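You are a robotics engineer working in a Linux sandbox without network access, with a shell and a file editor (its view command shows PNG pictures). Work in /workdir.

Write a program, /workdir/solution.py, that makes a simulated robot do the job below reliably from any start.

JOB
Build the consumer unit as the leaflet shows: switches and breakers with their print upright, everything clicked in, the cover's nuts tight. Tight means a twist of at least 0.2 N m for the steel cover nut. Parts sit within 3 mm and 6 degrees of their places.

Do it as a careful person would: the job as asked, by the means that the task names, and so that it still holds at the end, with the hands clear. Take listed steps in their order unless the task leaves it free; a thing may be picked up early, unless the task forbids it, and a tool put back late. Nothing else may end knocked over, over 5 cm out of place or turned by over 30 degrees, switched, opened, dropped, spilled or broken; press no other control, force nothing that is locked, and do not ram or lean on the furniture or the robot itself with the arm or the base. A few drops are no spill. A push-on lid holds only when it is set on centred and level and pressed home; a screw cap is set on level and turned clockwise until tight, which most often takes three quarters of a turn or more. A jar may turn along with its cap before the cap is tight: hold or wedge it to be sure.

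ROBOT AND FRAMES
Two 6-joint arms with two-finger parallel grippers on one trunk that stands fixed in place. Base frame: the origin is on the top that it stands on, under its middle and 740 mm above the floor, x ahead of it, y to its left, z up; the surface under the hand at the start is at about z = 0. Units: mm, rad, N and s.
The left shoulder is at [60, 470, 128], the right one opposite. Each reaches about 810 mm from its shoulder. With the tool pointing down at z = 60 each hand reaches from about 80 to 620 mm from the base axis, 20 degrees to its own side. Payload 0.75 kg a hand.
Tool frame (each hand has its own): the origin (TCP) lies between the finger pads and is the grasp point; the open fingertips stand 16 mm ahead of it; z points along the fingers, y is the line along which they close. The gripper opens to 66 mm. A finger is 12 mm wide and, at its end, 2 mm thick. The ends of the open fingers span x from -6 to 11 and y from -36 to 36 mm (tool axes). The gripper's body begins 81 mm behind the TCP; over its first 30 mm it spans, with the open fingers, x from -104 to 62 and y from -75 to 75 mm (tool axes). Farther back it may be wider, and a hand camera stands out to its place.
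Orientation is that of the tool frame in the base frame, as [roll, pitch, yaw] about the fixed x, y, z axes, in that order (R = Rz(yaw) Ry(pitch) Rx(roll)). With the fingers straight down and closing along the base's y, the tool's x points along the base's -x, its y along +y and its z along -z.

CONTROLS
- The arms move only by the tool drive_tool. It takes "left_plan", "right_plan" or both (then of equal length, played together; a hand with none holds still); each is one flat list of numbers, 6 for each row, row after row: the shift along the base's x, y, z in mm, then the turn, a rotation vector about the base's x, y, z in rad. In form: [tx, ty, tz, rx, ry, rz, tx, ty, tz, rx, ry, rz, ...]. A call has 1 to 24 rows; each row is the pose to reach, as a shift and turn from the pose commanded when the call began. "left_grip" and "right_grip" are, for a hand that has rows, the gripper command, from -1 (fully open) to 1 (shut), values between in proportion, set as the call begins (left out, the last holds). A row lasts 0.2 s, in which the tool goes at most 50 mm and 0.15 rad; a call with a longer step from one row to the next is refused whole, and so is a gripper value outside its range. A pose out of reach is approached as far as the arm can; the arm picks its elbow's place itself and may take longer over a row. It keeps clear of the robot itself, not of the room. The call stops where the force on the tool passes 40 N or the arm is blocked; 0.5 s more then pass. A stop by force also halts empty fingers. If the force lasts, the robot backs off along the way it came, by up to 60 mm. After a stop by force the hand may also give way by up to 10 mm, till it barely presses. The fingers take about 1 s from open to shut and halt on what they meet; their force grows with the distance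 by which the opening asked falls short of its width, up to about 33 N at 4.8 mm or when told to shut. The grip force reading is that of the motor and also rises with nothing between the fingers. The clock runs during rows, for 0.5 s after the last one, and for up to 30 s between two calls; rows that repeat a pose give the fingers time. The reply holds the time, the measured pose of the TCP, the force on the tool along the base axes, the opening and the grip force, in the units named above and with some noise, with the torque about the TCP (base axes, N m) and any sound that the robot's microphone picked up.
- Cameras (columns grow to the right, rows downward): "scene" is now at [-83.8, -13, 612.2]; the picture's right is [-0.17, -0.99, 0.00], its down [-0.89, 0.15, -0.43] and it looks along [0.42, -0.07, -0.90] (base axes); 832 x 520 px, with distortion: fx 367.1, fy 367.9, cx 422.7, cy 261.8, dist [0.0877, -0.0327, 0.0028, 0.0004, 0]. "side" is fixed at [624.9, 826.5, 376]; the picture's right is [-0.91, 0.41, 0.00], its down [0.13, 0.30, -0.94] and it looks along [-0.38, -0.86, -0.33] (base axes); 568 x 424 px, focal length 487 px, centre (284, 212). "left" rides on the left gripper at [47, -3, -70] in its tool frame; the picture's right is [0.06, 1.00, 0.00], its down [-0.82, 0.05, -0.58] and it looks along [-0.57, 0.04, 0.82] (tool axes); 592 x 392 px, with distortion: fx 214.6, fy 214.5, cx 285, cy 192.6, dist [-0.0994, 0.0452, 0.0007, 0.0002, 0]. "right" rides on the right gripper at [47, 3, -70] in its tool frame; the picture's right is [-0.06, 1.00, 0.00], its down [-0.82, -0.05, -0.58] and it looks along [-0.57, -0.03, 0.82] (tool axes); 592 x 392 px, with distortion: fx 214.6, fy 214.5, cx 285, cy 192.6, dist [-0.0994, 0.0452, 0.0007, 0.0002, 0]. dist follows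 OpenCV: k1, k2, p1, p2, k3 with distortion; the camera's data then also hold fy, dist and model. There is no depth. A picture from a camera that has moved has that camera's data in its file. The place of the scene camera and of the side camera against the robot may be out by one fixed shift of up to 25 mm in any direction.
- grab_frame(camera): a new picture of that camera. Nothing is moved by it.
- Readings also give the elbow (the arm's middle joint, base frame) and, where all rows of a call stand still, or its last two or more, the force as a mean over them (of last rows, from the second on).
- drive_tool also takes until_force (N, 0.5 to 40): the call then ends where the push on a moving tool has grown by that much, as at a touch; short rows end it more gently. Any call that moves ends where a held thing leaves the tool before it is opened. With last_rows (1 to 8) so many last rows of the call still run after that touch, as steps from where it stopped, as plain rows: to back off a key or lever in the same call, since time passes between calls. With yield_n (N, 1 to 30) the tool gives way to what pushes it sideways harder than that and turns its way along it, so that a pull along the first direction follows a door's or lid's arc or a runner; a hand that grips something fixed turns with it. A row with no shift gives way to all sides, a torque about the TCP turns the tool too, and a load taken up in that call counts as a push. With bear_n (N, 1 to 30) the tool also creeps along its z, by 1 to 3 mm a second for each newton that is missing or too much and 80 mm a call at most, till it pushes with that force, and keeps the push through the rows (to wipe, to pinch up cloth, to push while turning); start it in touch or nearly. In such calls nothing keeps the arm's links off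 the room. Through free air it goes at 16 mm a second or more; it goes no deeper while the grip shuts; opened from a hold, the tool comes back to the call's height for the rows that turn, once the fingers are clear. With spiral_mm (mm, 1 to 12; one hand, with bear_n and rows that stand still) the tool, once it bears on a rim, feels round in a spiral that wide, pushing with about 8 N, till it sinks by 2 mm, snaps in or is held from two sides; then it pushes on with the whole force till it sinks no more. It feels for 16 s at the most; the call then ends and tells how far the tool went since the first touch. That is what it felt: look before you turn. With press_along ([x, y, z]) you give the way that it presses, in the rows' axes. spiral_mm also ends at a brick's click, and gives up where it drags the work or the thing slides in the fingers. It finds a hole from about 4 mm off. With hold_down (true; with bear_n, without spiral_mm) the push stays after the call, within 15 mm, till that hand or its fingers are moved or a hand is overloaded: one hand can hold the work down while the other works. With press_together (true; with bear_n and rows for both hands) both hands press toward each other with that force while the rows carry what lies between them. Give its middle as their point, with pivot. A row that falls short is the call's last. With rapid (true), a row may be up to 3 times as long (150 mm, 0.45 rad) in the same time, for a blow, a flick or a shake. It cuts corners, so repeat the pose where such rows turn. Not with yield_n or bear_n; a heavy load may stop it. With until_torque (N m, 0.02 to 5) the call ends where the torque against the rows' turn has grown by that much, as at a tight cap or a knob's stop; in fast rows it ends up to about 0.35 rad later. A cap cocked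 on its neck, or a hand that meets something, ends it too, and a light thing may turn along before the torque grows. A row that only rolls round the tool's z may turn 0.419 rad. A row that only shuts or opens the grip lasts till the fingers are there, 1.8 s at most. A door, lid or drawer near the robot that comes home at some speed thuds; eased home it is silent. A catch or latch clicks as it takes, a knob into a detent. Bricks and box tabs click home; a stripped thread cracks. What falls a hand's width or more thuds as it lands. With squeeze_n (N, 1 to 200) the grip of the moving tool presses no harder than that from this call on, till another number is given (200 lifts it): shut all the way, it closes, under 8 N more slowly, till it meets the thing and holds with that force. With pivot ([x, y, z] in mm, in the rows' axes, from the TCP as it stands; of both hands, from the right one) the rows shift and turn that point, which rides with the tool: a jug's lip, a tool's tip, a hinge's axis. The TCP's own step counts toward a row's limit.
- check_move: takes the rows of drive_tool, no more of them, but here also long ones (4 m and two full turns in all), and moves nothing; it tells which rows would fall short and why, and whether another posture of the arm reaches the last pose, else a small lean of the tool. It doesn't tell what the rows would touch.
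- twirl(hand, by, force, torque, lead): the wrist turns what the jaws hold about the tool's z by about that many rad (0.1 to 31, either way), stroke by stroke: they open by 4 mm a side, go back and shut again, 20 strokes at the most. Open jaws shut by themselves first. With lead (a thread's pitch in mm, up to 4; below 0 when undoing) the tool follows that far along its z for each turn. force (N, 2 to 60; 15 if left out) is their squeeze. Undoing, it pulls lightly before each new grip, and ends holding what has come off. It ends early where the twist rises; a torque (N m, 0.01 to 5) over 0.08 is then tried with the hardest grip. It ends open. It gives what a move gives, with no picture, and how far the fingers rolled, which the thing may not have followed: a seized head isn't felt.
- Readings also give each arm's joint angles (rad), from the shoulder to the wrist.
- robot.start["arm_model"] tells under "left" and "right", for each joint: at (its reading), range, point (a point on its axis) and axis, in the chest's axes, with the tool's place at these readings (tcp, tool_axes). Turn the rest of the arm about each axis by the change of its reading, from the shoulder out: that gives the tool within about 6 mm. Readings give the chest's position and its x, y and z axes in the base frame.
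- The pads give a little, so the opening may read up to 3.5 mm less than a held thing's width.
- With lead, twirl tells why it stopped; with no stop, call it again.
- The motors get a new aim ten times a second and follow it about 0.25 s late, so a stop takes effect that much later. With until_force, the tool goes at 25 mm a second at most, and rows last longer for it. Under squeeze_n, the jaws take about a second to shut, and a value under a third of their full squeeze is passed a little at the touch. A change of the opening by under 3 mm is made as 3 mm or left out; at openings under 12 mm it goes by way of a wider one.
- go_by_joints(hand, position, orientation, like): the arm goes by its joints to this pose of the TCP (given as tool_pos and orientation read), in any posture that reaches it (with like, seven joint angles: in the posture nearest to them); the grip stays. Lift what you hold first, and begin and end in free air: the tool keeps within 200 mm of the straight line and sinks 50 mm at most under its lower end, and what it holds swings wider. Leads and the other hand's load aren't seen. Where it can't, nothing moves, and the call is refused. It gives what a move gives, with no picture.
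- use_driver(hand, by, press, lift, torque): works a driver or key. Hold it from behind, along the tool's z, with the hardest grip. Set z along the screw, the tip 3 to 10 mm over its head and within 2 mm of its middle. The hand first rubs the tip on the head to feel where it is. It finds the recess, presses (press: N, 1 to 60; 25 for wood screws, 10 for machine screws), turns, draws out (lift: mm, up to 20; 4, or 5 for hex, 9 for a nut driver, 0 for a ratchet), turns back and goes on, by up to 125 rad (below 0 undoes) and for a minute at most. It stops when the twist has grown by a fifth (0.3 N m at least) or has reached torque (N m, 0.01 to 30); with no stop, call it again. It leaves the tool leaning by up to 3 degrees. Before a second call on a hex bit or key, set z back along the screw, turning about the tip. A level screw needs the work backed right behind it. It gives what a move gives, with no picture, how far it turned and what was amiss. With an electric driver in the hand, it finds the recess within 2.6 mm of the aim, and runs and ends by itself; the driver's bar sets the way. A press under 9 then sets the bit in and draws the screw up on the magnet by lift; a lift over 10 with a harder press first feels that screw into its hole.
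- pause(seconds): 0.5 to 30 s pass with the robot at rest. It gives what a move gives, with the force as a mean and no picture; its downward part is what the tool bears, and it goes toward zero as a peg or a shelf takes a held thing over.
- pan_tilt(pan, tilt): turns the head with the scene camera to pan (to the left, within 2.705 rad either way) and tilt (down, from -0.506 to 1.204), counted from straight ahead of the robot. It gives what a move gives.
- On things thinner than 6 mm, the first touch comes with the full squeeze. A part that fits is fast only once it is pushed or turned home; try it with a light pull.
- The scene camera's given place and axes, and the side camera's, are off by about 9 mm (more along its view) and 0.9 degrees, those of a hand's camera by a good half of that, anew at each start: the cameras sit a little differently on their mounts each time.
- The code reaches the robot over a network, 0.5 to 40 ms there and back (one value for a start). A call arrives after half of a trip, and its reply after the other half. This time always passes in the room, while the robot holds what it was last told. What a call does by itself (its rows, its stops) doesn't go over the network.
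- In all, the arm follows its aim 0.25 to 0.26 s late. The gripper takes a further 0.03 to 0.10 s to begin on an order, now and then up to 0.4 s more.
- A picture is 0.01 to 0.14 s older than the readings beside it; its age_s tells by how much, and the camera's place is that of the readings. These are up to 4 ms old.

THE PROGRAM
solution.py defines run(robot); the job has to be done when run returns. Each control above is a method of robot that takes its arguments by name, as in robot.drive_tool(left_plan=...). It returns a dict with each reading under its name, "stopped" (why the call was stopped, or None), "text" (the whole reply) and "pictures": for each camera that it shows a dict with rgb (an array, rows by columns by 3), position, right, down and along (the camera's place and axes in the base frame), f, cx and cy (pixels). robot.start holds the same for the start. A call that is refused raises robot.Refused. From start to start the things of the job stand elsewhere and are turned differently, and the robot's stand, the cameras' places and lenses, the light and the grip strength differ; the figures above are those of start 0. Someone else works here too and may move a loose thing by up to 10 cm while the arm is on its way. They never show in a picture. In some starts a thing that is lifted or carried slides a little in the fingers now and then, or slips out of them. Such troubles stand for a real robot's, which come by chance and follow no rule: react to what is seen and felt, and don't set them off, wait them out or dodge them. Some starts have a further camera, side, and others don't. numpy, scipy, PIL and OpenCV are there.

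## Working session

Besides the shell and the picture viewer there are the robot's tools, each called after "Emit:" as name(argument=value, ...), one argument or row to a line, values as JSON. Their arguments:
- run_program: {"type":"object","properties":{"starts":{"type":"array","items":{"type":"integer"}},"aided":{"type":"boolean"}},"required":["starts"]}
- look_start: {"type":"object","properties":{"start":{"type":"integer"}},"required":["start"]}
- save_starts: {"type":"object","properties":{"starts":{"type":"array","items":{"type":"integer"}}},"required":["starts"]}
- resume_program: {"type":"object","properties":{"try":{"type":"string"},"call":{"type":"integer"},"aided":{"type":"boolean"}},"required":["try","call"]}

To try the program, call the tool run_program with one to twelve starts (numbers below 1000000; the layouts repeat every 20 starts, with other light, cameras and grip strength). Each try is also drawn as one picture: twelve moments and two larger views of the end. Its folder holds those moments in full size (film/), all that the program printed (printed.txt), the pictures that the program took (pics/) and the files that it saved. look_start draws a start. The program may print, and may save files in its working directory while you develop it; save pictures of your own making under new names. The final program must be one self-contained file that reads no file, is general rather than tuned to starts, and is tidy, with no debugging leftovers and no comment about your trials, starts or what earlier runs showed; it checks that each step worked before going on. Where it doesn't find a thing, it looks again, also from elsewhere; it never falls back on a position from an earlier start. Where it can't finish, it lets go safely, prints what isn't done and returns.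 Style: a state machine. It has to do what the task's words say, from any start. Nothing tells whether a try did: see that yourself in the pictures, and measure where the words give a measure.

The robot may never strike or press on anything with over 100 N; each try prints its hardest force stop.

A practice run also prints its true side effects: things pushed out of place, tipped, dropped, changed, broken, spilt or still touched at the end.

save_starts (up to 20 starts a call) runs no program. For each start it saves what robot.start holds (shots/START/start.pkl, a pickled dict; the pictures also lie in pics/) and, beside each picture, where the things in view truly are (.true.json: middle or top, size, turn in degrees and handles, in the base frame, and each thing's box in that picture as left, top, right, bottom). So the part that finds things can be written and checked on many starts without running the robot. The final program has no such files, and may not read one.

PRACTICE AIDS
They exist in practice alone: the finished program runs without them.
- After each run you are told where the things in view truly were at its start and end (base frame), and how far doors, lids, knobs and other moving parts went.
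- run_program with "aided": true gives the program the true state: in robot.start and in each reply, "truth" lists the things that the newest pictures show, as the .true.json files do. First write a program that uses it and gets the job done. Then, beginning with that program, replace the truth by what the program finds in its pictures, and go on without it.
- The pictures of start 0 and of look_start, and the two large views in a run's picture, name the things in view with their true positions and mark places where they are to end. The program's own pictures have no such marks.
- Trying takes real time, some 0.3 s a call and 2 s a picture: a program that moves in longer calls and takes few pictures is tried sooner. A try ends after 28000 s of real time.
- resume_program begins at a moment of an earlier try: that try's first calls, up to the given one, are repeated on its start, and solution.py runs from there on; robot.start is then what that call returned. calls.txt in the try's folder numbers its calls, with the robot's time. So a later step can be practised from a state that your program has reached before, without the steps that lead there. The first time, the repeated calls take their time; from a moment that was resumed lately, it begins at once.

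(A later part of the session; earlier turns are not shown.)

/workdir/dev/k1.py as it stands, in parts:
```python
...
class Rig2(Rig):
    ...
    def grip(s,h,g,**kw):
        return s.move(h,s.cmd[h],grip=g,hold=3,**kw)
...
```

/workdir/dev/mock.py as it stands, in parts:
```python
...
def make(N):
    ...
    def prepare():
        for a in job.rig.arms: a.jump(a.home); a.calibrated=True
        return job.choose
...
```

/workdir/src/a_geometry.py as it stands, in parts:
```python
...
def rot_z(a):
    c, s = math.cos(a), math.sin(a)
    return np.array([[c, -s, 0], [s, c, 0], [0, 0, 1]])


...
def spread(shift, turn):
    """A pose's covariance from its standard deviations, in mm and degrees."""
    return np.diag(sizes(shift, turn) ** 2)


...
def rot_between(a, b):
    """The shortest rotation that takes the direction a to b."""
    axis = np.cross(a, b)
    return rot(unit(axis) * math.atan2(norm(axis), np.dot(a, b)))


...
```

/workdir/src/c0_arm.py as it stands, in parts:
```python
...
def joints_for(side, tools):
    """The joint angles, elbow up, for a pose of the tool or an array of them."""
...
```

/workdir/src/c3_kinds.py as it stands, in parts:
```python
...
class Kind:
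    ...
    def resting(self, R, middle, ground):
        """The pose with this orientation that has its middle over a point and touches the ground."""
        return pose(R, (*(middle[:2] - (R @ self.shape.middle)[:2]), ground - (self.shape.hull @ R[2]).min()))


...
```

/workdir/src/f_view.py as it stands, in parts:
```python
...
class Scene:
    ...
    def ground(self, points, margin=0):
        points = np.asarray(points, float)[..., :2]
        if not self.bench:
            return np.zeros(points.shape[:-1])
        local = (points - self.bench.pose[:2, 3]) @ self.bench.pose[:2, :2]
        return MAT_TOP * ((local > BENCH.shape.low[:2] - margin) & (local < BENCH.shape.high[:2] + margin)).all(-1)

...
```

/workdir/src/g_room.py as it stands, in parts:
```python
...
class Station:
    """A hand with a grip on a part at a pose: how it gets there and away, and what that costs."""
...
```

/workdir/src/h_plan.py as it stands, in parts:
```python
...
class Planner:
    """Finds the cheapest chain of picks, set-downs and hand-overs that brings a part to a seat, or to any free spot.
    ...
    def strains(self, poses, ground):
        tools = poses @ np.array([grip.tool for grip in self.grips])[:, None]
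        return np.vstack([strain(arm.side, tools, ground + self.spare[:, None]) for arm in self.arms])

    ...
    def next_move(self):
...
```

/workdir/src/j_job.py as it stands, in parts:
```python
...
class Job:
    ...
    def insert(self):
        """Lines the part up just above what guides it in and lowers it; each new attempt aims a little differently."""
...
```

```bash
cd /workdir; sed -n 612,800p runs/024_start116/out.txt | grep -v "^== choose\|^   cpu" | cut -c1-190 | sed 's/  */ /g' | head -150; cat src/c0_arm.py
```

```text
 align [0.9 -1.2 -2.6|-0.2 -0.0 -0.0] -> [0.9 -1.2 -2.6|-0.2 -0.0 -0.0] 0 nudges
 lower [2.4 0.7 1.9|0.3 -0.6 -0.1] read [ 1.5 -11.6 5.9]
 track #516 blue bre m0.98 c0.86 n257 [0.6 0.0 -0.5|0.3 0.4 0.3] err[-0.7 -1.0 0.0] tilt 0/0
== plan #516 t812 blue breaker
 -> pick right grip z [-0.3 0.0 -1.0] w 44.8 tilt 15 at [ 128.7 -184.7 68.4] tight 30.0 q [ 77.0 -12.0 137.0 -2.0 40.0 7.0]
== pick #516 t812 blue breaker
 track #520 blue bre m0.99 c0.93 n239 [-0.4 -0.1 -1.1|0.3 -0.6 -0.3] err[-0.8 -0.3 -0.0] tilt 0/0
 track #523 blue bre m0.98 c0.95 n307 [0.1 0.1 -0.3|0.1 -0.1 -0.1] err[-0.9 -0.3 -0.0] tilt 0/0
 align [0.2 0.8 0.7|0.0 -0.3 -0.1] -> [0.2 0.8 0.7|0.0 -0.3 -0.1] 0 nudges
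 track #525 blue bre m0.94 c0.95 n339 [0.2 0.0 -0.0|0.1 -0.1 -0.0] err[-0.9 -0.4 -0.0] tilt 0/0
 align [-0.3 0.8 -2.8|0.0 -0.4 -0.1] -> [0.5 -0.1 0.5|0.3 0.2 -0.2] 1 nudges
 shut 44.2
 track #529 blue bre m0.95 c0.97 n287 [-0.0 -0.3 0.1|-0.2 -0.1 0.0] err[-1.5 1.1 -0.1] tilt 0/0
== plan #529 t833 blue breaker
 -> seat right grip z [-0.3 0.0 -1.0] w 44.8 tilt 15 at [396.0 -65.6 97.0] tight 8.7 q [ 47.0 28.0 76.0 11.0 65.0 -46.0]
== seat #529 t833 blue breaker
 track #531 blue bre m0.96 c0.98 n255 [0.1 -0.0 0.1|0.0 -0.0 0.0] err[-0.5 -2.3 1.9] tilt 0/0
 track #531 base m0.90 c0.92 n104 [-0.4 0.1 1.0|0.1 0.1 0.3] err[ 0.4 -3.5 4.8] tilt 0/0
== insert #532 t842 blue breaker
 track #533 blue bre m0.93 c0.97 n227 [-0.1 0.1 0.0|0.1 0.0 -0.0] err[-0.1 -2.9 0.5] tilt 1/0
 track #533 base m0.92 c0.92 n215 [0.4 0.2 0.3|-0.0 0.0 -0.0] err[ 0.5 -3.7 4.8] tilt 0/0
 align [7.8 -0.1 1.9|0.2 -0.5 -0.1] -> [-0.3 -0.3 0.0|-0.6 0.5 0.2] 2 nudges
 track #536 blue bre m0.93 c0.97 n222 [0.0 0.0 0.0|0.0 -0.0 -0.1] err[ 0.3 -3.2 0.3] tilt 1/2
 track #536 base m0.93 c0.90 n219 [0.5 0.2 0.0|-0.0 -0.1 -0.0] err[ 0.6 -3.9 4.8] tilt 0/0
 align [-0.7 -0.4 0.0|-0.5 0.5 0.2] -> [-0.7 -0.4 0.0|-0.5 0.5 0.2] 0 nudges
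 lower [1.2 0.3 2.4|0.2 -0.1 -0.2] read [-3.4 -3.8 3.6]
 track #539 blue bre m0.91 c0.97 n225 [-1.8 -0.0 0.1|-0.1 1.9 -0.0] err[ 0.4 -2.9 0.3] tilt 2/2
 track #539 base m0.93 c0.90 n236 [-0.1 0.1 -0.1|0.0 -0.0 -0.1] err[ 0.6 -3.8 4.8] tilt 0/0
 is_in True [-0.9 0.2 0.1|0.1 1.8 -0.2] TRUE in base [19.0 0.3 20.0] tilt 2 yaw -91.0 base [396.0, -42.0, 52.0] -91.0
== press #539 t847 blue breaker
 bear 20 read [ 7.6 8.9 20.0] |23| moved [-0.6 -0.7 -0.6] 
 !! #541 drive_tool ['heard: snap']
 bear 28 read [ 9.2 12.2 23.7] |28| moved [ 0.0 1.7 -0.9] 
 bear 2 read [0.0 1.5 5.9] |6| moved [-0.0 -0.0 0.3] 
== release #542 t850 blue breaker
== check #544 t853 blue breaker
 track #545 base m0.92 c0.92 n252 [-0.3 -0.3 0.2|0.0 0.0 -0.0] err[ 0.3 -3.6 4.8] tilt 0/0
 track #545 blue bre m0.97 c0.96 n203 [-0.5 0.3 -0.9|0.6 -0.3 -0.1] err[-0.2 -2.9 0.4] tilt 1/0
== tick_off #545 t853 
 BUILT blue breaker [-0.4 0.3 -0.9|0.6 -0.3 -0.1] TRUE in base [18.0 0.3 19.0] tilt 0 yaw -91.0 base [396.0, -42.0, 52.0] -91.0
== survey #545 t853 
== inspect #546 t853 blue breaker
 adopt #549 blue breaker m0.92 c0.94 n190 [110.7 91.3 8.4] err[ 1.7 0.3 -0.6] tilt 90/90
== plan #549 t862 blue breaker
== make_room #549 t862 blue breaker
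Setback: no way was found to move the blue breaker
== recover #549 t862 blue breaker
== survey #549 t862 
== inspect #550 t862 blue breaker
 adopt #552 blue breaker m0.92 c0.87 n186 [110.3 90.8 8.7] err[ 1.3 -0.2 -0.3] tilt 90/90
== plan #552 t870 blue breaker
== make_room #552 t870 blue breaker
== inspect #552 t870 nut
 adopt #554 nut m1.00 c0.94 n96 [192.5 1.8 16.3] 
== plan #554 t874 nut
 -> pick right grip z [ 0.0 0.0 -1.0] w 26 tilt 2 at [193.2 2.2 34.2] tight 8.7 q [ 74.0 34.0 78.0 2.0 70.0 -119.0]
== pick #554 t874 nut
 track #556 nut m1.00 c0.84 n96 [-0.5 0.3 -0.4|-0.5 0.6 -0.1] 
 track #559 nut m1.00 c0.89 n139 [0.2 -0.7 -0.5|-1.9 -0.6 -0.1] 
 align [1.9 1.0 -1.1|-1.7 0.8 -0.0] -> [1.9 1.0 -1.1|-1.7 0.8 -0.0] 0 nudges
 track #561 nut m0.99 c0.88 n153 [0.2 0.3 -0.3|0.9 -0.5 0.8] 
 align [-0.3 0.7 -1.5|0.7 0.4 0.6] -> [0.7 -0.9 -0.1|0.6 0.3 0.1] 2 nudges
 shut 24.4
 !! #565 drive_tool stopped in row 8 (right hand): the held thing left the tool; the commanded pose is now the measured one []
 short [-1.4 -0.8 26.5]
Setback: the right arm stopped: stopped in row 8 (right hand): the held thing left the tool; the commanded pose is now the measured one
== recover #565 t887 nut
 shut 0.0
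 moor [-0.1 -0.3 0.0|-0.1 -0.0 0.0] [-0.6 0.0 0.1] 
== survey #567 t888 
 track #570 base m0.92 c0.92 n282 [0.2 0.2 0.2|0.0 -0.0 0.1] err[ 0.5 -3.8 4.9] tilt 0/0
 adopt #570 nut m0.96 c0.96 n38 [194.2 3.5 17.1] 
== inspect #570 t896 blue breaker
 adopt #573 blue breaker m0.94 c0.94 n196 [110.7 91.5 8.5] err[ 1.7 0.5 -0.5] tilt 90/90
== plan #573 t906 blue breaker
== make_room #573 t906 blue breaker
== inspect #573 t906 nut
 adopt #575 nut m1.00 c0.90 n98 [194.8 4.6 15.8] 
 track #575 blue bre m0.86 c0.90 n142 [-0.4 0.3 -0.5|0.2 0.0 0.1] err[ 1.5 0.9 -0.5] tilt 90/90
== plan #575 t909 nut
 -> pick right grip z [ 0.0 0.0 -1.0] w 26 tilt 0 at [194.7 4.6 33.5] tight 8.5 q [ 74.0 34.0 78.0 -0.0 68.0 -42.0]
== pick #575 t909 nut
 track #577 nut m1.00 c0.87 n95 [0.0 0.0 0.3|0.7 0.1 0.7] 
 track #580 nut m1.00 c0.85 n144 [0.1 -0.3 0.0|1.2 -0.7 0.2] 
 align [0.6 2.0 0.6|1.2 0.8 0.2] -> [0.3 0.5 0.5|0.9 -0.2 0.5] 1 nudges
 track #583 nut m0.99 c0.87 n150 [-0.2 -0.1 -0.0|-0.6 -0.2 0.1] 
 align [0.9 -1.1 -3.3|-0.4 -0.1 0.1] -> [0.3 0.4 0.3|-0.6 -0.5 -0.2] 2 nudges
 shut 25.0
 track #588 nut m0.97 c0.87 n109 [1.1 0.2 -0.8|1.7 -1.1 0.6] 
== plan #588 t923 nut
 -> set_down right grip z [-0.0 -0.0 -1.0] w 26 tilt 2 at [219.1 -0.0 35.1] tight 9.5 q [72.0 35.0 76.0 -1.0 71.0 28.0]
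== set_down #588 t923 nut
 track #590 nut m0.94 c0.97 n105 [-0.1 -0.1 -0.1|-0.3 1.1 0.1] 
 align [-0.3 -1.4 -1.2|0.1 0.1 -0.3] -> [-0.3 -1.4 -1.2|0.1 0.1 -0.3] 0 nudges
 lower [-0.0 -1.4 0.8|-0.0 0.3 -0.3] read [0.2 1.1 7.0]
 track #595 nut m1.00 c0.91 n93 [-2.1 -0.1 0.5|-0.0 0.0 -0.4] 
== plan #595 t935 nut
 -> set_down right grip z [-0.0 -0.0 -1.0] w 26 tilt 2 at [219.1 -0.0 35.1] tight 9.5 q [72.0 35.0 76.0 -1.0 71.0 28.0]
== inspect #595 t935 blue breaker
 adopt #599 blue breaker m0.93 c0.97 n187 [111.2 91.6 8.7] err[ 2.2 0.6 -0.3] tilt 90/90
== plan #599 t945 blue breaker
== make_room #599 t945 blue breaker
Setback: no way was found to move the blue breaker
== recover #599 t945 blue breaker
== survey #599 t945 
 track #601 base m0.92 c0.92 n282 [0.1 -0.0 0.1|0.0 0.0 0.0] err[ 0.5 -3.7 4.9] tilt 0/0
== inspect #601 t950 blue breaker
 adopt #605 blue breaker m0.92 c0.87 n186 [110.5 91.1 8.6] err[ 1.5 0.1 -0.4] tilt 90/90
== plan #605 t961 blue breaker
== make_room #605 t961 blue breaker
Setback: no way was found to move the blue breaker
== recover #605 t961 blue breaker
== survey #605 t961 
 track #608 base m0.92 c0.91 n281 [0.0 -0.0 0.1|0.0 0.0 0.0] err[ 0.5 -3.7 4.9] tilt 0/0
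== inspect #608 t968 blue breaker
 adopt #611 blanking module m0.95 c0.96 n129 [109.5 96.0 8.3] err[-284.5 323.0 -33.7] tilt 90/0
== plan #611 t979 blanking module
== inspect #611 t979 blanking module
 adopt #615 blanking module m0.98 c0.97 n132 [ 392.5 -230.1 42.2] err[-1.5 -3.1 0.2] tilt 0/0
 track #615 base m0.92 c0.91 n343 [-0.9 0.4 0.9|0.2 0.2 -0.0] err[ 0.5 -3.7 4.9] tilt 0/0
== plan #615 t990 blanking module
== inspect #615 t990 blanking module
 adopt #618 green breaker m0.96 c0.92 n234 [354.3 295.3 46.0] err[ 3.3 -2.7 0.0] tilt 0/0
== plan #618 t995 green breaker
== search #618 t995 
== search #620 t998 
 track #622 base m0.93 c0.90 n283 [-0.1 0.2 0.3|0.2 -0.0 -0.1] err[ 0.4 -3.7 4.9] tilt 0/0
 adopt #622 blue breaker m0.98 c0.98 n103 [396.0 -63.3 65.8] err[-0.0 -3.3 0.8] tilt 1/0
== inspect #622 t1004 blue breaker
 flipped blue breaker m0.88 294 -> blue breaker m0.83 1065
 adopt #624 blue breaker m0.83 c0.68 n61 [395.4 -64.2 71.0] err[-0.6 -4.2 6.0] tilt 0/0
 track #624 base m0.92 c0.95 n258 [-0.2 0.1 0.4|0.2 0.1 -0.1] err[ 0.4 -3.7 4.9] tilt 0/0
== plan #624 t1007 blue breaker
 -> pick right grip z [ 0.0 0.0 -1.0] w 44.8 tilt 0 at [395.7 -66.8 100.1] tight 6.7 q [ 50.0 37.0 60.0 0.0 84.0 141.0]
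== pick #624 t1007 blue breaker
 track #626 base m0.90 c0.89 n273 [0.5 0.4 0.5|0.5 -0.3 -0.2] err[ 0.1 -3.6 4.9] tilt 0/0
 LOST #626 blue bre m0.85 c0.12 n77 [0.0 0.0 0.0|0.0 0.0 0.0] err[-0.6 -4.3 5.6] tilt 0/0
== inspect #626 t1013 blue breaker
 adopt #628 blue breaker m0.87 c0.86 n132 [396.0 -63.7 67.2] err[ 0.0 -3.7 2.2] tilt 0/0
 track #628 base m0.90 c0.92 n257 [-0.4 0.8 0.2|0.2 0.1 0.1] err[ 0.3 -3.6 4.9] tilt 0/0
== plan #628 t1019 blue breaker
 -> pick right grip z [ 0.0 0.0 -1.0] w 44.8 tilt 0 at [395.6 -66.6 96.4] tight 6.8 q [ 50.0 37.0 61.0 0.0 83.0 141.0]
== pick #628 t1019 blue breaker
 track #630 base m0.92 c0.90 n308 [0.5 0.5 0.7|0.3 -0.2 -0.2] err[ 0.2 -3.7 4.9] tilt 0/0
 track #630 blue bre m0.82 c0.68 n56 [0.9 -0.9 -0.5|-0.6 -0.0 1.1] err[ 0.1 -3.1 1.6] tilt 0/0
 LOST #633 blue bre m0.63 c0.64 n85 [0.0 0.0 0.0|0.0 0.0 0.0] err[ 0.1 -3.1 1.6] tilt 0/0
Setback: the blue breaker is not where it was
== recover #633 t1028 blue breaker
== survey #634 t1032 
 track #636 base m0.92 c0.92 n282 [0.0 0.1 0.1|0.0 0.0 0.1] err[ 0.3 -3.7 4.9] tilt 0/0


# ---------------------------------------------------------------- the arms' kinematics

SHOULDERS = {'left': np.array([60.0, 470.0, 128.3]), 'right': np.array([60.0, -470.0, 128.3])}
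UPPER_ARM, FOREARM, HAND = np.array([60.0, 0.0, 300.0]), 300.0, 199.7
TOOL_AXES = np.array([[0.0, 0, 1], [0, 1, 0], [-1, 0, 0]])
# The joint angles used here: inside the joints' ranges, and away from a straight elbow or wrist.
LOWEST = np.array([-2.0, -1.6, 0.52, -2.9, 0.3, -2.92])
HIGHEST = np.array([2.0, 1.15, 2.95, 2.9, 2.1, 2.92])


def turns(angles, axis):
    """Rotation matrices about the x, y or z axis for an array of angles."""
    R = np.zeros(np.shape(angles) + (3, 3))
    i, j = (axis + 1) % 3, (axis + 2) % 3
    R[..., axis, axis], R[..., i, i], R[..., j, i] = 1, np.cos(angles), np.sin(angles)
    R[..., j, j], R[..., i, j] = R[..., i, i], -R[..., j, i]
    return R


class Posture:
    """Where an arm's joints and tool are at the joint angles q, or at an array of them."""

    def __init__(self, side, q):
        q = np.moveaxis(np.asarray(q, float), -1, 0)
        upper = turns(q[0], 2) @ turns(q[1], 1)
        fore = upper @ turns(q[2] - pi / 2, 1)
        hand = fore @ turns(q[3], 0) @ turns(q[4], 1)
        self.shoulder = SHOULDERS[side] + 0 * upper[..., 0]
        self.elbow = self.shoulder + upper @ UPPER_ARM
        self.wrist = self.elbow + fore[..., 0] * FOREARM
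        self.upper_arm, self.forearm = upper, fore
        self.axes = [UP, upper[..., 1], upper[..., 1], fore[..., 0], hand[..., 1], hand[..., 0]]
        self.tool = np.zeros(q.shape[1:] + (4, 4))
        self.tool[..., :3, :3] = hand @ turns(q[5], 0) @ TOOL_AXES
        self.tool[..., :3, 3], self.tool[..., 3, 3] = self.wrist + hand[..., 0] * HAND, 1

    def jacobian(self, point):
        """How a point that rides on the tool shifts and turns with each joint."""
        pivots = np.array([self.shoulder, self.shoulder, self.elbow, self.wrist, self.wrist, self.wrist])
        return np.hstack([np.cross(self.axes, point - pivots), self.axes]).T

    def loads(self):
        """The torques, in N m, that the arm's own weight puts on its joints."""
        links = ((2, 8, (self.shoulder + self.elbow) / 2), (4, 8, (self.elbow + self.wrist) / 2),
                 (6, 6, self.wrist + 70 * self.tool[:3, 2] - 8 * self.tool[:3, 0]))
        return sum(-weight * self.jacobian(middle)[2] * (np.arange(6) < joints) for joints, weight, middle in links) / 1000


def joints_for(side, tools):
    """The joint angles, elbow up, for a pose of the tool or an array of them."""
    wrist = tools[..., :3, 3] - HAND * tools[..., :3, 2] - SHOULDERS[side]
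    reach, upper = norm(wrist, axis=-1), norm(UPPER_ARM)
    waist = np.arctan2(wrist[..., 1], wrist[..., 0])
    rise = np.arcsin(wrist[..., 2] / reach) + np.arccos(np.clip(
        (upper ** 2 + reach ** 2 - FOREARM ** 2) / (2 * upper * reach), -1, 1))
    pitch = np.arccos(np.clip((reach ** 2 - upper ** 2 - FOREARM ** 2) / (2 * upper * FOREARM), -1, 1)) - rise
    shoulder = math.atan2(UPPER_ARM[2], UPPER_ARM[0]) - rise
    rest = turns(-pitch, 1) @ turns(-waist, 2) @ tools[..., :3, :3] @ TOOL_AXES.T
    return np.stack([waist, shoulder, pitch - shoulder + pi / 2, np.arctan2(rest[..., 1, 0], -rest[..., 2, 0]),
                     np.arccos(np.clip(rest[..., 0, 0], -1, 1)), np.arctan2(rest[..., 0, 1], rest[..., 0, 2])], -1)


def leeway(q):
    """How far joint angles are from the ends of their ranges, and the hand from the forearm; below zero outside."""
    folded = HIGHEST[4] + 0.45 * np.minimum(np.cos(q[..., 5]), 0) - q[..., 4]
    return np.minimum(np.minimum(q - LOWEST, HIGHEST - q).min(-1), folded)


def pointing(facing, lean=0.0):
    """A tool that points down, its camera looking along a heading, its fingers leaning that way."""
    return rot_z(facing) @ rot_y(-lean) @ np.diag([-1.0, 1.0, -1.0])
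```

```bash
cd /workdir; export OMP_NUM_THREADS=1 OPENBLAS_NUM_THREADS=1; cat > tmp/g1.py <<'E'
import sys,os; sys.path.insert(0,'/workdir/dev')
import mock,numpy as np,time
ns,G,job,R=mock.make(16)
job.prepare()
sc=job.scene
b=[p for p in sc.parts if p.kind is G.BLUE][0]
def test(part,seat,mid,Rm,verbose=False):
    part.put(part.kind.resting(Rm,np.array([*mid,0.]),sc.ground(np.array([*mid,0.]))),G.spread(.1,.1))
    for least in (1.0,-1.5):
        P=G.Planner(sc,job.rig.arms,part,seat,least,0,False)
        m=P.next_move()
        if m: break
    if verbose:
        cost=P.strains(P.poses, sc.ground(P.poses[:, :3, 3]))
        at=np.flatnonzero(P.place==1)
        for i,(arm,g) in enumerate(P.holds):
            for a in at:
                if np.isfinite(cost[i,a]):
                    st=G.Station(P.room,arm.side,part.kind,P.poses[a],g,least)
                    T=P.poses[a]@g.tool
                    print(arm.side,g.width,T[:3,2].round(2),round(cost[i,a],2),st.cost,st.empty.tightest,st.laden.tightest,G.joints_for(arm.side,T).round(2))
    return m
for up in (G.X,-G.X):
  for yaw in (103,13,-77,-167):
    Rm=G.rot_z(np.radians(yaw))@G.rot_between(up,G.UP)
    m=test(b,G.STEPS[10][1],(109,91),Rm,True)
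    print('UP',up,yaw,Rm[:,2].round(2),m and (m.action,m.arm.side,m.grip.width))
E
python3 tmp/g1.py; grep -n "109\|(109" runs/024_start116/printed.txt | head -5; cat src/c1_gripper.py
```

```text
left 44.8 [-0.1  0.5 -0.9] 1.14 inf -11.078564005120818 -11.078564005120818 [-1.4  0.7  1.3 -0.0  1.7 -0.1]
left 44.8 [-0.1  0.2 -1.0] 1.03 inf -16.893040884300163 -16.893040884300163 [-1.4  0.5  1.6 -0.0  1.3 -0.1]
left 44.8 [ 0.0 -0.0 -1.0] 1.0 inf -17.54186912775201 -17.54186912775201 [-1.4  0.3  1.8  0.0  1.0 -0.1]
left 44 [-0.5 -0.1 -0.9] 1.14 0.0 6.099999999987416 6.099999999998413 [-1.1  0.3  2.0 -0.6  1.1 -1.0]
left 44 [-0.5 -0.1 -0.9] 1.14 0.0 6.099999999987418 6.099999999998413 [-1.1  0.3  2.0 -0.6  1.1  2.2]
left 44 [ 0.0 -0.0 -1.0] 1.0 0.0 8.649999999987408 8.649999999998403 [-1.4  0.2  2.0  0.0  0.9 -1.6]
left 44 [ 0.0 -0.0 -1.0] 1.0 0.0 8.649999999987472 8.649999999998467 [-1.4  0.2  2.0  0.0  0.9  1.6]
left 44 [ 0.0 -0.0 -1.0] 1.0 0.0 5.020693091931594 5.020693091931594 [-1.5  0.2  2.0  0.0  0.9 -1.8]
left 44 [ 0.0 -0.0 -1.0] 1.0 inf -9.722665878483483 -9.722665878483483 [-1.5  0.2  2.0  0.0  0.9  1.4]
left 44 [ 0.5  0.1 -0.9] 1.15 inf -inf -inf [-1.8  0.4  1.9  0.5  1.2 -2.3]
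left 44 [ 0.5  0.1 -0.9] 1.16 inf -inf -inf [-1.8  0.4  1.8  0.5  1.2  0.8]
right 44.8 [-0.2  0.7 -0.7] 1.74 inf -8.504428078674252 -8.504428078674252 [ 1.4  0.5  1.9  1.3  0.3 -1.6]
right 44.8 [-0.1  0.5 -0.9] 1.15 inf -11.07856400512081 -11.07856400512081 [1.4 0.5 1.7 0.4 0.5 2.4]
right 44.8 [-0.1  0.5 -0.9] 1.14 inf -14.000763920171622 -14.000763920171622 [ 1.4  0.5  1.7  0.4  0.5 -0.7]
right 44.8 [-0.1  0.2 -1.0] 1.05 inf -16.89304088430012 -16.89304088430012 [1.4 0.6 1.4 0.1 0.9 2.7]
right 44.8 [-0.1  0.2 -1.0] 1.03 inf -20.15233137992697 -20.15233137992697 [ 1.4  0.6  1.4  0.1  0.9 -0.4]
right 44.8 [ 0.0 -0.0 -1.0] 1.17 inf -17.54186912775198 -17.54186912775198 [ 1.5  0.8  1.1 -0.0  1.3  2.8]
right 44.8 [ 0.0 -0.0 -1.0] 1.03 inf -20.337549238953567 -20.337549238953567 [ 1.5  0.8  1.0 -0.0  1.3 -0.3]
right 44 [ 0.0 -0.0 -1.0] 2.96 1.407955292286669 8.649999999987468 8.649999999998464 [ 1.4  1.0  0.5 -0.0  1.6  1.2]
right 44 [ 0.0 -0.0 -1.0] 2.68 0.0 8.649999999987376 8.649999999998375 [ 1.4  1.0  0.6 -0.0  1.5 -1.9]
right 44 [ 0.0 -0.0 -1.0] 1.4 inf -inf -inf [ 1.5  0.9  0.8 -0.0  1.4  1.3]
right 44 [ 0.0 -0.0 -1.0] 1.36 inf -inf -inf [ 1.6  0.9  0.8 -0.0  1.4 -1.8]
right 44 [ 0.5  0.1 -0.9] 1.17 inf -inf -inf [ 1.7  0.8  1.0 -0.6  1.3  1.7]
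right 44 [ 0.5  0.1 -0.9] 1.17 inf -inf -inf [ 1.7  0.8  1.0 -0.6  1.3 -1.5]
UP [1.0 0.0 0.0] 103 [ 0.2 -1.0  0.0] None
left 44.8 [ 0.7  0.2 -0.7] 1.38 inf -inf -inf [-1.8  0.5  1.7  0.7  1.4 -2.4]
left 44.8 [ 0.5  0.1 -0.9] 1.14 inf -inf -inf [-1.8  0.4  1.8  0.5  1.2  0.9]
left 44.8 [ 0.5  0.1 -0.9] 1.14 inf -inf -inf [-1.8  0.4  1.8  0.5  1.2 -2.2]
left 44.8 [ 0.2  0.1 -1.0] 1.03 inf -inf -inf [-1.6  0.3  1.9  0.3  1.0  1.1]
left 44.8 [ 0.2  0.1 -1.0] 1.03 inf -inf -inf [-1.6  0.3  1.9  0.3  1.0 -2.0]
left 44.8 [-0.0 -0.0 -1.0] 1.0 inf -inf -inf [-1.5  0.3  1.9 -0.0  0.9  1.4]
left 44.8 [-0.0 -0.0 -1.0] 1.0 0.19837117248255712 2.6734534479893455 2.6734534479893455 [-1.5  0.3  1.9 -0.0  0.9 -1.7]
left 44 [-0.1  0.5 -0.9] 1.14 0.0 6.0999999999873875 6.099999999998385 [-1.4  0.7  1.2 -0.0  1.7 -0.0]
left 44 [-0.0 -0.0 -1.0] 1.0 inf -5.456114503120691 -5.456114503120691 [-1.4  0.4  1.8 -0.0  1.0 -0.1]
left 44 [-0.0 -0.0 -1.0] 1.0 0.0 8.649999999987408 8.649999999998403 [-1.4  0.2  2.0 -0.0  0.9 -0.1]
right 44.8 [ 0.7  0.2 -0.7] 1.32 inf -inf -inf [ 1.8  0.8  1.2 -0.8  1.3  1.9]
right 44.8 [ 0.5  0.1 -0.9] 1.14 inf -inf -inf [ 1.7  0.8  1.1 -0.6  1.2 -1.5]
right 44.8 [ 0.5  0.1 -0.9] 1.14 inf -inf -inf [ 1.7  0.8  1.1 -0.6  1.2  1.7]
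right 44.8 [ 0.2  0.1 -1.0] 1.04 inf -inf -inf [ 1.6  0.8  1.1 -0.3  1.3 -1.7]
right 44.8 [ 0.2  0.1 -1.0] 1.05 inf -inf -inf [ 1.6  0.8  1.1 -0.3  1.3  1.5]
right 44.8 [-0.0 -0.0 -1.0] 1.13 inf -inf -inf [ 1.5  0.8  0.9  0.0  1.4 -1.9]
right 44.8 [-0.0 -0.0 -1.0] 1.15 0.1983711724825912 2.673453447989232 2.6734534479892034 [1.5 0.8 0.9 0.0 1.4 1.3]
right 44 [-0.1  0.5 -0.9] 1.14 0.0 6.0999999999874195 6.099999999998417 [1.4 0.5 1.7 0.5 0.5 2.4]
right 44 [-0.1  0.5 -0.9] 1.14 0.0 3.6976053737746497 3.6976053737746355 [ 1.4  0.5  1.7  0.4  0.5 -0.8]
right 44 [-0.0 -0.0 -1.0] 1.1 inf -5.456114503120666 -5.456114503120666 [1.4 0.7 1.1 0.0 1.3 2.8]
right 44 [-0.0 -0.0 -1.0] 1.0 inf -3.4287297356704016 -3.4287297356704016 [ 1.4  0.8  1.1  0.0  1.3 -0.4]
UP [1.0 0.0 0.0] 13 [-1.0 -0.2  0.0] None
left 44.8 [ 0.2 -0.7 -0.7] 1.8 2.8750107675229843 5.043755416041275 5.043755416041275 [-1.5  0.0  2.6  2.7  0.3 -2.9]
left 44.8 [ 0.1 -0.2 -1.0] 1.03 0.0 7.33002287007487 7.33002287007487 [-1.5  0.1  2.2  0.1  0.6 -0.2]
left 44.8 [-0.0  0.0 -1.0] 1.0 0.9574725005578659 3.2605312476755586 3.260531247687723 [-1.4  0.2  2.0 -0.0  0.9 -0.1]
left 44 [ 0.5  0.1 -0.9] 1.14 inf -inf -inf [-1.8  0.5  1.7  0.5  1.2  0.9]
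left 44 [ 0.5  0.1 -0.9] 1.14 inf -inf -inf [-1.8  0.5  1.7  0.5  1.2 -2.2]
left 44 [-0.0  0.0 -1.0] 1.0 inf -inf -inf [-1.5  0.3  1.8 -0.0  1.0  1.4]
left 44 [-0.0  0.0 -1.0] 1.0 inf -14.813951759253825 -14.813951759253825 [-1.5  0.3  1.8 -0.0  1.0 -1.7]
left 44 [-0.0  0.0 -1.0] 1.0 inf -18.347304943526808 -18.347304943526808 [-1.4  0.3  1.9 -0.0  1.0  1.6]
left 44 [-0.0  0.0 -1.0] 1.0 0.0 8.649999999987436 8.649999999998435 [-1.4  0.3  1.9 -0.0  1.0 -1.6]
left 44 [-0.5 -0.1 -0.9] 1.14 0.0 6.099999999987503 6.099999999998499 [-1.1  0.4  1.8 -0.6  1.1  2.1]
left 44 [-0.5 -0.1 -0.9] 1.14 0.0 6.099999999987416 6.099999999998413 [-1.1  0.4  1.8 -0.6  1.1 -1.0]
right 44.8 [-0.0  0.0 -1.0] 2.38 0.0 8.650000000082485 8.650000000082485 [ 1.5  1.0  0.6  0.0  1.5 -0.3]
right 44.8 [-0.0  0.0 -1.0] 2.09 0.9574725005579137 3.2605312476753596 3.260531247687652 [1.5 1.0 0.7 0.0 1.5 2.8]
right 44 [ 0.5  0.1 -0.9] 1.14 inf -inf -inf [ 1.7  0.7  1.2 -0.6  1.2 -1.4]
right 44 [ 0.5  0.1 -0.9] 1.14 inf -inf -inf [ 1.7  0.7  1.2 -0.6  1.2  1.7]
right 44 [-0.0  0.0 -1.0] 1.0 inf -inf -inf [ 1.5  0.8  1.1  0.0  1.3 -1.8]
right 44 [-0.0  0.0 -1.0] 1.0 inf -inf -inf [1.5 0.8 1.1 0.0 1.3 1.3]
right 44 [-0.0  0.0 -1.0] 1.17 inf -18.347304943526904 -18.347304943526904 [ 1.4  0.8  0.9  0.0  1.4 -1.9]
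right 44 [-0.0  0.0 -1.0] 1.21 0.0 8.649999999987546 8.649999999998542 [1.4 0.9 0.9 0.0 1.4 1.2]
UP [1.0 0.0 0.0] -77 [-0.2  1.0  0.0] ('pick', 'left', 44.8)
left 44.8 [-0.7 -0.2 -0.7] 1.31 inf -8.554240211296005 -8.554240211296005 [-1.0  0.5  1.9 -0.8  1.2  2.3]
left 44.8 [-0.5 -0.1 -0.9] 1.14 0.0 6.100000000095804 6.100000000095804 [-1.1  0.4  1.9 -0.6  1.1 -1.0]
left 44.8 [-0.5 -0.1 -0.9] 1.14 0.0 6.100000000095815 6.100000000095815 [-1.1  0.3  1.9 -0.6  1.1  2.1]
left 44.8 [-0.2 -0.1 -1.0] 1.03 0.0 7.330022870074828 7.330022870074828 [-1.2  0.3  1.9 -0.3  1.0 -1.3]
left 44.8 [-0.2 -0.1 -1.0] 1.03 0.0 7.330022870074817 7.330022870074817 [-1.2  0.3  1.9 -0.3  1.0  1.9]
left 44.8 [ 0.0  0.0 -1.0] 1.0 0.0 8.650000000082283 8.650000000082283 [-1.4  0.3  1.9  0.0  0.9 -1.6]
left 44.8 [ 0.0  0.0 -1.0] 1.0 inf -8.615369688385453 -8.615369688385453 [-1.4  0.3  1.9  0.0  0.9  1.5]
left 44 [ 0.0  0.0 -1.0] 1.0 0.0 8.649999999987465 8.64999999999846 [-1.5  0.2  2.0  0.0  0.9 -0.1]
left 44 [ 0.0  0.0 -1.0] 1.0 inf -inf -inf [-1.5  0.4  1.8  0.0  1.0 -0.1]
left 44 [-0.1  0.5 -0.9] 1.14 inf -22.70873366151833 -22.70873366151833 [-1.4  0.8  1.2 -0.1  1.7 -0.1]
right 44.8 [-0.2 -0.1 -1.0] 2.97 2.684509138554514 7.330022870074817 7.330022870074817 [ 1.4  1.1  0.6  0.2  1.6 -2.0]
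right 44.8 [ 0.0  0.0 -1.0] 1.45 0.0 8.650000000082112 8.650000000082112 [ 1.4  0.9  0.8 -0.0  1.4  1.2]
right 44.8 [ 0.0  0.0 -1.0] 1.4 inf -8.615369688385538 -8.615369688385538 [ 1.4  0.9  0.8 -0.0  1.4 -1.9]
right 44 [ 0.0  0.0 -1.0] 2.77 0.4010328377546024 8.649999999987408 8.649999999998403 [ 1.5  1.0  0.6 -0.0  1.6  2.9]
right 44 [ 0.0  0.0 -1.0] 1.0 inf -inf -inf [ 1.5  0.7  1.1 -0.0  1.3 -0.3]
right 44 [ 0.0  0.0 -1.0] 1.22 inf -inf -inf [ 1.5  0.7  1.2 -0.0  1.2  2.8]
right 44 [-0.1  0.5 -0.9] 1.17 inf -25.630933576577895 -25.630933576577895 [ 1.4  0.5  1.8  0.4  0.5 -0.7]
right 44 [-0.1  0.5 -0.9] 1.18 inf -22.708733661518288 -22.708733661518288 [1.4 0.4 1.8 0.4 0.5 2.4]
UP [1.0 0.0 0.0] -167 [1.0 0.2 0.0] ('pick', 'left', 44.8)
left 44.8 [-0.0  0.0 -1.0] 1.0 0.9574725005578659 3.2605312476755586 3.260531247687723 [-1.4  0.2  2.0 -0.0  0.9 -0.1]
left 44.8 [ 0.1 -0.2 -1.0] 1.03 0.0 7.330022870074874 7.330022870074874 [-1.5  0.1  2.2  0.1  0.6 -0.2]
left 44.8 [ 0.2 -0.7 -0.7] 1.8 2.8750107675229843 5.043755416041275 5.043755416041275 [-1.5  0.0  2.6  2.7  0.3 -2.9]
left 44 [-0.0  0.0 -1.0] 1.0 inf -18.347304943526815 -18.347304943526815 [-1.4  0.3  1.9 -0.0  1.0  1.6]
left 44 [-0.0  0.0 -1.0] 1.0 0.0 8.649999999987436 8.649999999998435 [-1.4  0.3  1.9 -0.0  1.0 -1.6]
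left 44 [-0.5 -0.1 -0.9] 1.14 0.0 6.099999999987503 6.099999999998499 [-1.1  0.4  1.8 -0.6  1.1  2.1]
left 44 [-0.5 -0.1 -0.9] 1.14 0.0 6.099999999987416 6.099999999998413 [-1.1  0.4  1.8 -0.6  1.1 -1.0]
left 44 [ 0.5  0.1 -0.9] 1.14 inf -inf -inf [-1.8  0.5  1.7  0.5  1.2  0.9]
left 44 [ 0.5  0.1 -0.9] 1.14 inf -inf -inf [-1.8  0.5  1.7  0.5  1.2 -2.2]
left 44 [-0.0  0.0 -1.0] 1.0 inf -inf -inf [-1.5  0.3  1.8 -0.0  1.0  1.4]
left 44 [-0.0  0.0 -1.0] 1.0 inf -14.81395175925384 -14.81395175925384 [-1.5  0.3  1.8 -0.0  1.0 -1.7]
right 44.8 [-0.0  0.0 -1.0] 2.09 0.9574725005579203 3.260531247675331 3.260531247687652 [1.5 1.0 0.7 0.0 1.5 2.8]
right 44.8 [-0.0  0.0 -1.0] 2.38 0.0 8.650000000082485 8.650000000082485 [ 1.5  1.0  0.6  0.0  1.5 -0.3]
right 44 [-0.0  0.0 -1.0] 1.17 inf -18.347304943526908 -18.347304943526908 [ 1.4  0.8  0.9  0.0  1.4 -1.9]
right 44 [-0.0  0.0 -1.0] 1.21 0.0 8.649999999987546 8.649999999998542 [1.4 0.9 0.9 0.0 1.4 1.2]
right 44 [ 0.5  0.1 -0.9] 1.14 inf -inf -inf [ 1.7  0.7  1.2 -0.6  1.2 -1.4]
right 44 [ 0.5  0.1 -0.9] 1.14 inf -inf -inf [ 1.7  0.7  1.2 -0.6  1.2  1.7]
right 44 [-0.0  0.0 -1.0] 1.0 inf -inf -inf [ 1.5  0.8  1.1  0.0  1.3 -1.8]
right 44 [-0.0  0.0 -1.0] 1.0 inf -inf -inf [1.5 0.8 1.1 0.0 1.3 1.3]
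UP [-1.0 -0.0 -0.0] 103 [-0.2  1.0  0.0] ('pick', 'left', 44.8)
left 44.8 [ 0.0  0.0 -1.0] 1.0 inf -8.615369688385432 -8.615369688385432 [-1.4  0.3  1.9  0.0  0.9  1.5]
left 44.8 [ 0.0  0.0 -1.0] 1.0 0.0 8.650000000082283 8.650000000082283 [-1.4  0.3  1.9  0.0  0.9 -1.6]
left 44.8 [-0.2 -0.1 -1.0] 1.03 0.0 7.330022870074817 7.330022870074821 [-1.2  0.3  1.9 -0.3  1.0  1.9]
left 44.8 [-0.2 -0.1 -1.0] 1.03 0.0 7.330022870074828 7.330022870074828 [-1.2  0.3  1.9 -0.3  1.0 -1.3]
left 44.8 [-0.5 -0.1 -0.9] 1.14 0.0 6.100000000095815 6.100000000095815 [-1.1  0.3  1.9 -0.6  1.1  2.1]
left 44.8 [-0.5 -0.1 -0.9] 1.14 0.0 6.100000000095802 6.100000000095802 [-1.1  0.4  1.9 -0.6  1.1 -1.0]
left 44.8 [-0.7 -0.2 -0.7] 1.31 inf -8.554240211296026 -8.554240211296026 [-1.0  0.5  1.9 -0.8  1.2  2.3]
left 44 [ 0.0  0.0 -1.0] 1.0 inf -inf -inf [-1.5  0.4  1.8  0.0  1.0 -0.1]
left 44 [-0.1  0.5 -0.9] 1.14 inf -22.708733661518295 -22.708733661518295 [-1.4  0.8  1.2 -0.1  1.7 -0.1]
left 44 [ 0.0  0.0 -1.0] 1.0 0.0 8.649999999987436 8.649999999998432 [-1.5  0.2  2.0  0.0  0.9 -0.1]
right 44.8 [ 0.0  0.0 -1.0] 1.4 inf -8.61536968838551 -8.61536968838551 [ 1.4  0.9  0.8 -0.0  1.4 -1.9]
right 44.8 [ 0.0  0.0 -1.0] 1.45 0.0 8.650000000082112 8.650000000082112 [ 1.4  0.9  0.8 -0.0  1.4  1.2]
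right 44.8 [-0.2 -0.1 -1.0] 2.97 2.684509138554514 7.330022870074817 7.330022870074817 [ 1.4  1.1  0.6  0.2  1.6 -2.0]
right 44 [ 0.0  0.0 -1.0] 1.0 inf -inf -inf [ 1.5  0.7  1.1 -0.0  1.3 -0.3]
right 44 [ 0.0  0.0 -1.0] 1.22 inf -inf -inf [ 1.5  0.7  1.2 -0.0  1.2  2.8]
right 44 [-0.1  0.5 -0.9] 1.17 inf -25.630933576577974 -25.630933576577974 [ 1.4  0.5  1.8  0.4  0.5 -0.7]
right 44 [-0.1  0.5 -0.9] 1.18 inf -22.708733661518302 -22.708733661518302 [1.4 0.4 1.8 0.4 0.5 2.4]
right 44 [ 0.0  0.0 -1.0] 2.77 0.4010328377546024 8.649999999987408 8.649999999998403 [ 1.5  1.0  0.6 -0.0  1.6  2.9]
UP [-1.0 -0.0 -0.0] 13 [1.0 0.2 0.0] ('pick', 'left', 44.8)
left 44.8 [ 0.0 -0.0 -1.0] 1.0 inf -17.541869127752022 -17.541869127752022 [-1.4  0.3  1.8  0.0  1.0 -0.1]
left 44.8 [-0.1  0.2 -1.0] 1.03 inf -16.893040884300163 -16.893040884300163 [-1.4  0.5  1.6 -0.0  1.3 -0.1]
left 44.8 [-0.1  0.5 -0.9] 1.14 inf -11.07856400512081 -11.07856400512081 [-1.4  0.7  1.3 -0.0  1.7 -0.1]
left 44 [ 0.0 -0.0 -1.0] 1.0 0.0 5.020693091931594 5.020693091931594 [-1.5  0.2  2.0  0.0  0.9 -1.8]
left 44 [ 0.0 -0.0 -1.0] 1.0 inf -9.722665878483488 -9.722665878483488 [-1.5  0.2  2.0  0.0  0.9  1.4]
left 44 [ 0.5  0.1 -0.9] 1.15 inf -inf -inf [-1.8  0.4  1.9  0.5  1.2 -2.3]
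left 44 [ 0.5  0.1 -0.9] 1.16 inf -inf -inf [-1.8  0.4  1.8  0.5  1.2  0.8]
left 44 [-0.5 -0.1 -0.9] 1.14 0.0 6.099999999987414 6.099999999998412 [-1.1  0.3  2.0 -0.6  1.1 -1.0]
left 44 [-0.5 -0.1 -0.9] 1.14 0.0 6.099999999987418 6.099999999998413 [-1.1  0.3  2.0 -0.6  1.1  2.2]
left 44 [ 0.0 -0.0 -1.0] 1.0 0.0 8.649999999987461 8.64999999999846 [-1.4  0.2  2.0  0.0  0.9 -1.6]
left 44 [ 0.0 -0.0 -1.0] 1.0 0.0 8.649999999987472 8.649999999998467 [-1.4  0.2  2.0  0.0  0.9  1.6]
right 44.8 [ 0.0 -0.0 -1.0] 1.03 inf -20.33754923895356 -20.33754923895356 [ 1.5  0.8  1.0 -0.0  1.3 -0.3]
right 44.8 [ 0.0 -0.0 -1.0] 1.17 inf -17.54186912775198 -17.54186912775198 [ 1.5  0.8  1.1 -0.0  1.3  2.8]
right 44.8 [-0.1  0.2 -1.0] 1.03 inf -20.152331379926963 -20.152331379926963 [ 1.4  0.6  1.4  0.1  0.9 -0.4]
right 44.8 [-0.1  0.2 -1.0] 1.05 inf -16.89304088430012 -16.89304088430012 [1.4 0.6 1.4 0.1 0.9 2.7]
right 44.8 [-0.1  0.5 -0.9] 1.14 inf -14.000763920171615 -14.000763920171615 [ 1.4  0.5  1.7  0.4  0.5 -0.7]
right 44.8 [-0.1  0.5 -0.9] 1.15 inf -11.078564005120796 -11.078564005120796 [1.4 0.5 1.7 0.4 0.5 2.4]
right 44.8 [-0.2  0.7 -0.7] 1.74 inf -8.504428078674323 -8.504428078674323 [ 1.4  0.5  1.9  1.3  0.3 -1.6]
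right 44 [ 0.0 -0.0 -1.0] 1.4 inf -inf -inf [ 1.5  0.9  0.8 -0.0  1.4  1.3]
right 44 [ 0.0 -0.0 -1.0] 1.36 inf -inf -inf [ 1.6  0.9  0.8 -0.0  1.4 -1.8]
right 44 [ 0.5  0.1 -0.9] 1.17 inf -inf -inf [ 1.7  0.8  1.0 -0.6  1.3  1.7]
right 44 [ 0.5  0.1 -0.9] 1.17 inf -inf -inf [ 1.7  0.8  1.0 -0.6  1.3 -1.5]
right 44 [ 0.0 -0.0 -1.0] 2.96 1.407955292286669 8.649999999987468 8.649999999998464 [ 1.4  1.0  0.5 -0.0  1.6  1.2]
right 44 [ 0.0 -0.0 -1.0] 2.68 0.0 8.649999999987376 8.649999999998375 [ 1.4  1.0  0.6 -0.0  1.5 -1.9]
UP [-1.0 -0.0 -0.0] -77 [ 0.2 -1.0  0.0] None
left 44.8 [-0.0 -0.0 -1.0] 1.0 0.19837117248255712 2.6734534479893455 2.6734534479893455 [-1.5  0.3  1.9 -0.0  0.9 -1.7]
left 44.8 [-0.0 -0.0 -1.0] 1.0 inf -inf -inf [-1.5  0.3  1.9 -0.0  0.9  1.4]
left 44.8 [ 0.2  0.1 -1.0] 1.03 inf -inf -inf [-1.6  0.3  1.9  0.3  1.0 -2.0]
left 44.8 [ 0.2  0.1 -1.0] 1.03 inf -inf -inf [-1.6  0.3  1.9  0.3  1.0  1.1]
left 44.8 [ 0.5  0.1 -0.9] 1.14 inf -inf -inf [-1.8  0.4  1.8  0.5  1.2 -2.2]
left 44.8 [ 0.5  0.1 -0.9] 1.14 inf -inf -inf [-1.8  0.4  1.8  0.5  1.2  0.9]
left 44.8 [ 0.7  0.2 -0.7] 1.38 inf -inf -inf [-1.8  0.5  1.7  0.7  1.4 -2.4]
left 44 [-0.0 -0.0 -1.0] 1.0 0.0 8.649999999987408 8.649999999998403 [-1.4  0.2  2.0 -0.0  0.9 -0.1]
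left 44 [-0.1  0.5 -0.9] 1.14 0.0 6.0999999999873875 6.099999999998385 [-1.4  0.7  1.2 -0.0  1.7 -0.0]
left 44 [-0.0 -0.0 -1.0] 1.0 inf -5.456114503120695 -5.456114503120695 [-1.4  0.4  1.8 -0.0  1.0 -0.1]
right 44.8 [-0.0 -0.0 -1.0] 1.15 0.19837117248259453 2.6734534479892176 2.673453447989189 [1.5 0.8 0.9 0.0 1.4 1.3]
right 44.8 [-0.0 -0.0 -1.0] 1.13 inf -inf -inf [ 1.5  0.8  0.9  0.0  1.4 -1.9]
right 44.8 [ 0.2  0.1 -1.0] 1.05 inf -inf -inf [ 1.6  0.8  1.1 -0.3  1.3  1.5]
right 44.8 [ 0.2  0.1 -1.0] 1.04 inf -inf -inf [ 1.6  0.8  1.1 -0.3  1.3 -1.7]
right 44.8 [ 0.5  0.1 -0.9] 1.14 inf -inf -inf [ 1.7  0.8  1.1 -0.6  1.2  1.7]
right 44.8 [ 0.5  0.1 -0.9] 1.14 inf -inf -inf [ 1.7  0.8  1.1 -0.6  1.2 -1.5]
right 44.8 [ 0.7  0.2 -0.7] 1.32 inf -inf -inf [ 1.8  0.8  1.2 -0.8  1.3  1.9]
right 44 [-0.1  0.5 -0.9] 1.14 0.0 6.099999999987274 6.099999999998271 [1.4 0.5 1.7 0.5 0.5 2.4]
right 44 [-0.1  0.5 -0.9] 1.14 0.0 3.6976053737746497 3.697605373774607 [ 1.4  0.5  1.7  0.4  0.5 -0.8]
right 44 [-0.0 -0.0 -1.0] 1.1 inf -5.45611450312062 -5.45611450312062 [1.4 0.7 1.1 0.0 1.3 2.8]
right 44 [-0.0 -0.0 -1.0] 1.0 inf -3.4287297356704016 -3.4287297356704016 [ 1.4  0.8  1.1  0.0  1.3 -0.4]
UP [-1.0 -0.0 -0.0] -167 [-1.0 -0.2  0.0] None


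# ---------------------------------------------------------------- the gripper, in its tool frame

TIP = np.array([2.5, 0.0, 16.0])
OPEN = 66.0
SIDES = (-1, 1)


def finger_solids(opening):
    """Both fingers: two struts each that meet in the tip, and the root behind them."""
    apex = [(0.8, 0.1, 16), (0.8, 1.0, 16), (0.8, 1.85, -1.5), (0.8, 7.9, -1.5)]
    struts = [apex + [(7.6, 0.1, 16), (7.6, 1.0, 16), (17.35, 5.3, -36), (17.65, 24.5, -36),
                      (7.8, 5.3, -36), (7.8, 24.5, -36)],
              apex + [(-2.6, 0.1, 16), (-2.6, 1.0, 16), (-21.3, 5.2, -36), (-21.3, 20.8, -36),
                      (-10.8, 5.2, -36), (-10.8, 20.8, -36)]]
    roots = [[(x, y, z) for y in (5.3, 26.5) for x, z in outline] for outline in (
        ((7.8, -36), (17.5, -36), (24.5, -43), (27, -51), (25, -59), (18, -62)),
        ((-10.8, -36), (-21.3, -36), (-27, -52), (-25, -60), (-18, -62)),
        ((-20, -57), (20, -57), (-20, -78), (20, -78)))]
    return [((np.array(corners) + (0, opening / 2, 0)) * (1, side, 1), 'robot')
            for side in (1, -1) for corners in struts + roots]


@functools.lru_cache(maxsize=None)
def finger_shape(opening):
    return Shape(finger_solids(opening), pitch=0.7, lowest=-31)


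def fingers(opening):
    return finger_shape(round(opening * 2) / 2)


# The rail, the motor, the blind housing and the camera.
HAND_BODY = [box((-30, 20), (-76, 76), (-108, -76), 'robot'), box((-38, 22), (-25, 25), (-200, -105), 'robot'),
             box((-106, -36), (-23, 23), (-140, -86), 'robot'), box((20, 64), (-17, 17), (-102, -64), 'robot')]
HAND_SHAPE = Shape(HAND_BODY, pitch=10)
UPPER_ARM_SHAPE = Shape([box((-45, 100), (-60, 60), (-40, 335), 'robot')], pitch=20)
FOREARM_SHAPE = Shape([box((-40, FOREARM + 35), (-42, 42), (-32, 32), 'robot')], pitch=20)


def finger_section(back):
    """A finger's extent in x, and outward from its tip's inner face, that far behind its tip."""
    return ((max(-2.6 - 0.36 * back, -27), 7.6 + 0.19 * back + 9 * (back > 55)),
            (min(0.1 * back, 5.3), min(1 + 0.42 * back, 26.5)))


@functools.lru_cache(maxsize=None)
def hand_beads(opening):
    """Spheres, as rows of x, y, z and radius, that stand for the hand where it must keep clear of things."""
    beads = []
    for back, side in itertools.product((0, 5, 11, 18, 26, 35, 45, 56, 68), SIDES):
        (x0, x1), (y0, y1), r = *finger_section(back), 0.07 * back
        beads += [(x, side * (opening / 2 + y), TIP[2] - back, r)
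                  for x in np.linspace(x0 + r, x1 - r, 3) for y in (y0 + r, y1 - r)]
    for corners, _ in HAND_BODY:
        counts = np.round(np.ptp(corners, axis=0) / 24).astype(int)
        cell = np.ptp(corners, axis=0) / counts
        beads += [(*(corners.min(0) + cell * (np.array(i) + 0.5)), norm(cell) / 2) for i in np.ndindex(*counts)]
    return np.array(beads)


def hand_blocks(opening):
    """Boxes that stand for the hand where it is in the other hand's way."""
    solids = list(HAND_BODY)
    for (near, far), side in itertools.product(itertools.pairwise((0, 7, 15, 25, 38, 54, 94)), SIDES):
        x, y = finger_section(far)
        solids.append(box(x, (side * opening / 2, side * (opening / 2 + y[1])), (TIP[2] - near, TIP[2] - far), 'robot'))
    return blocks_of(solids)
```

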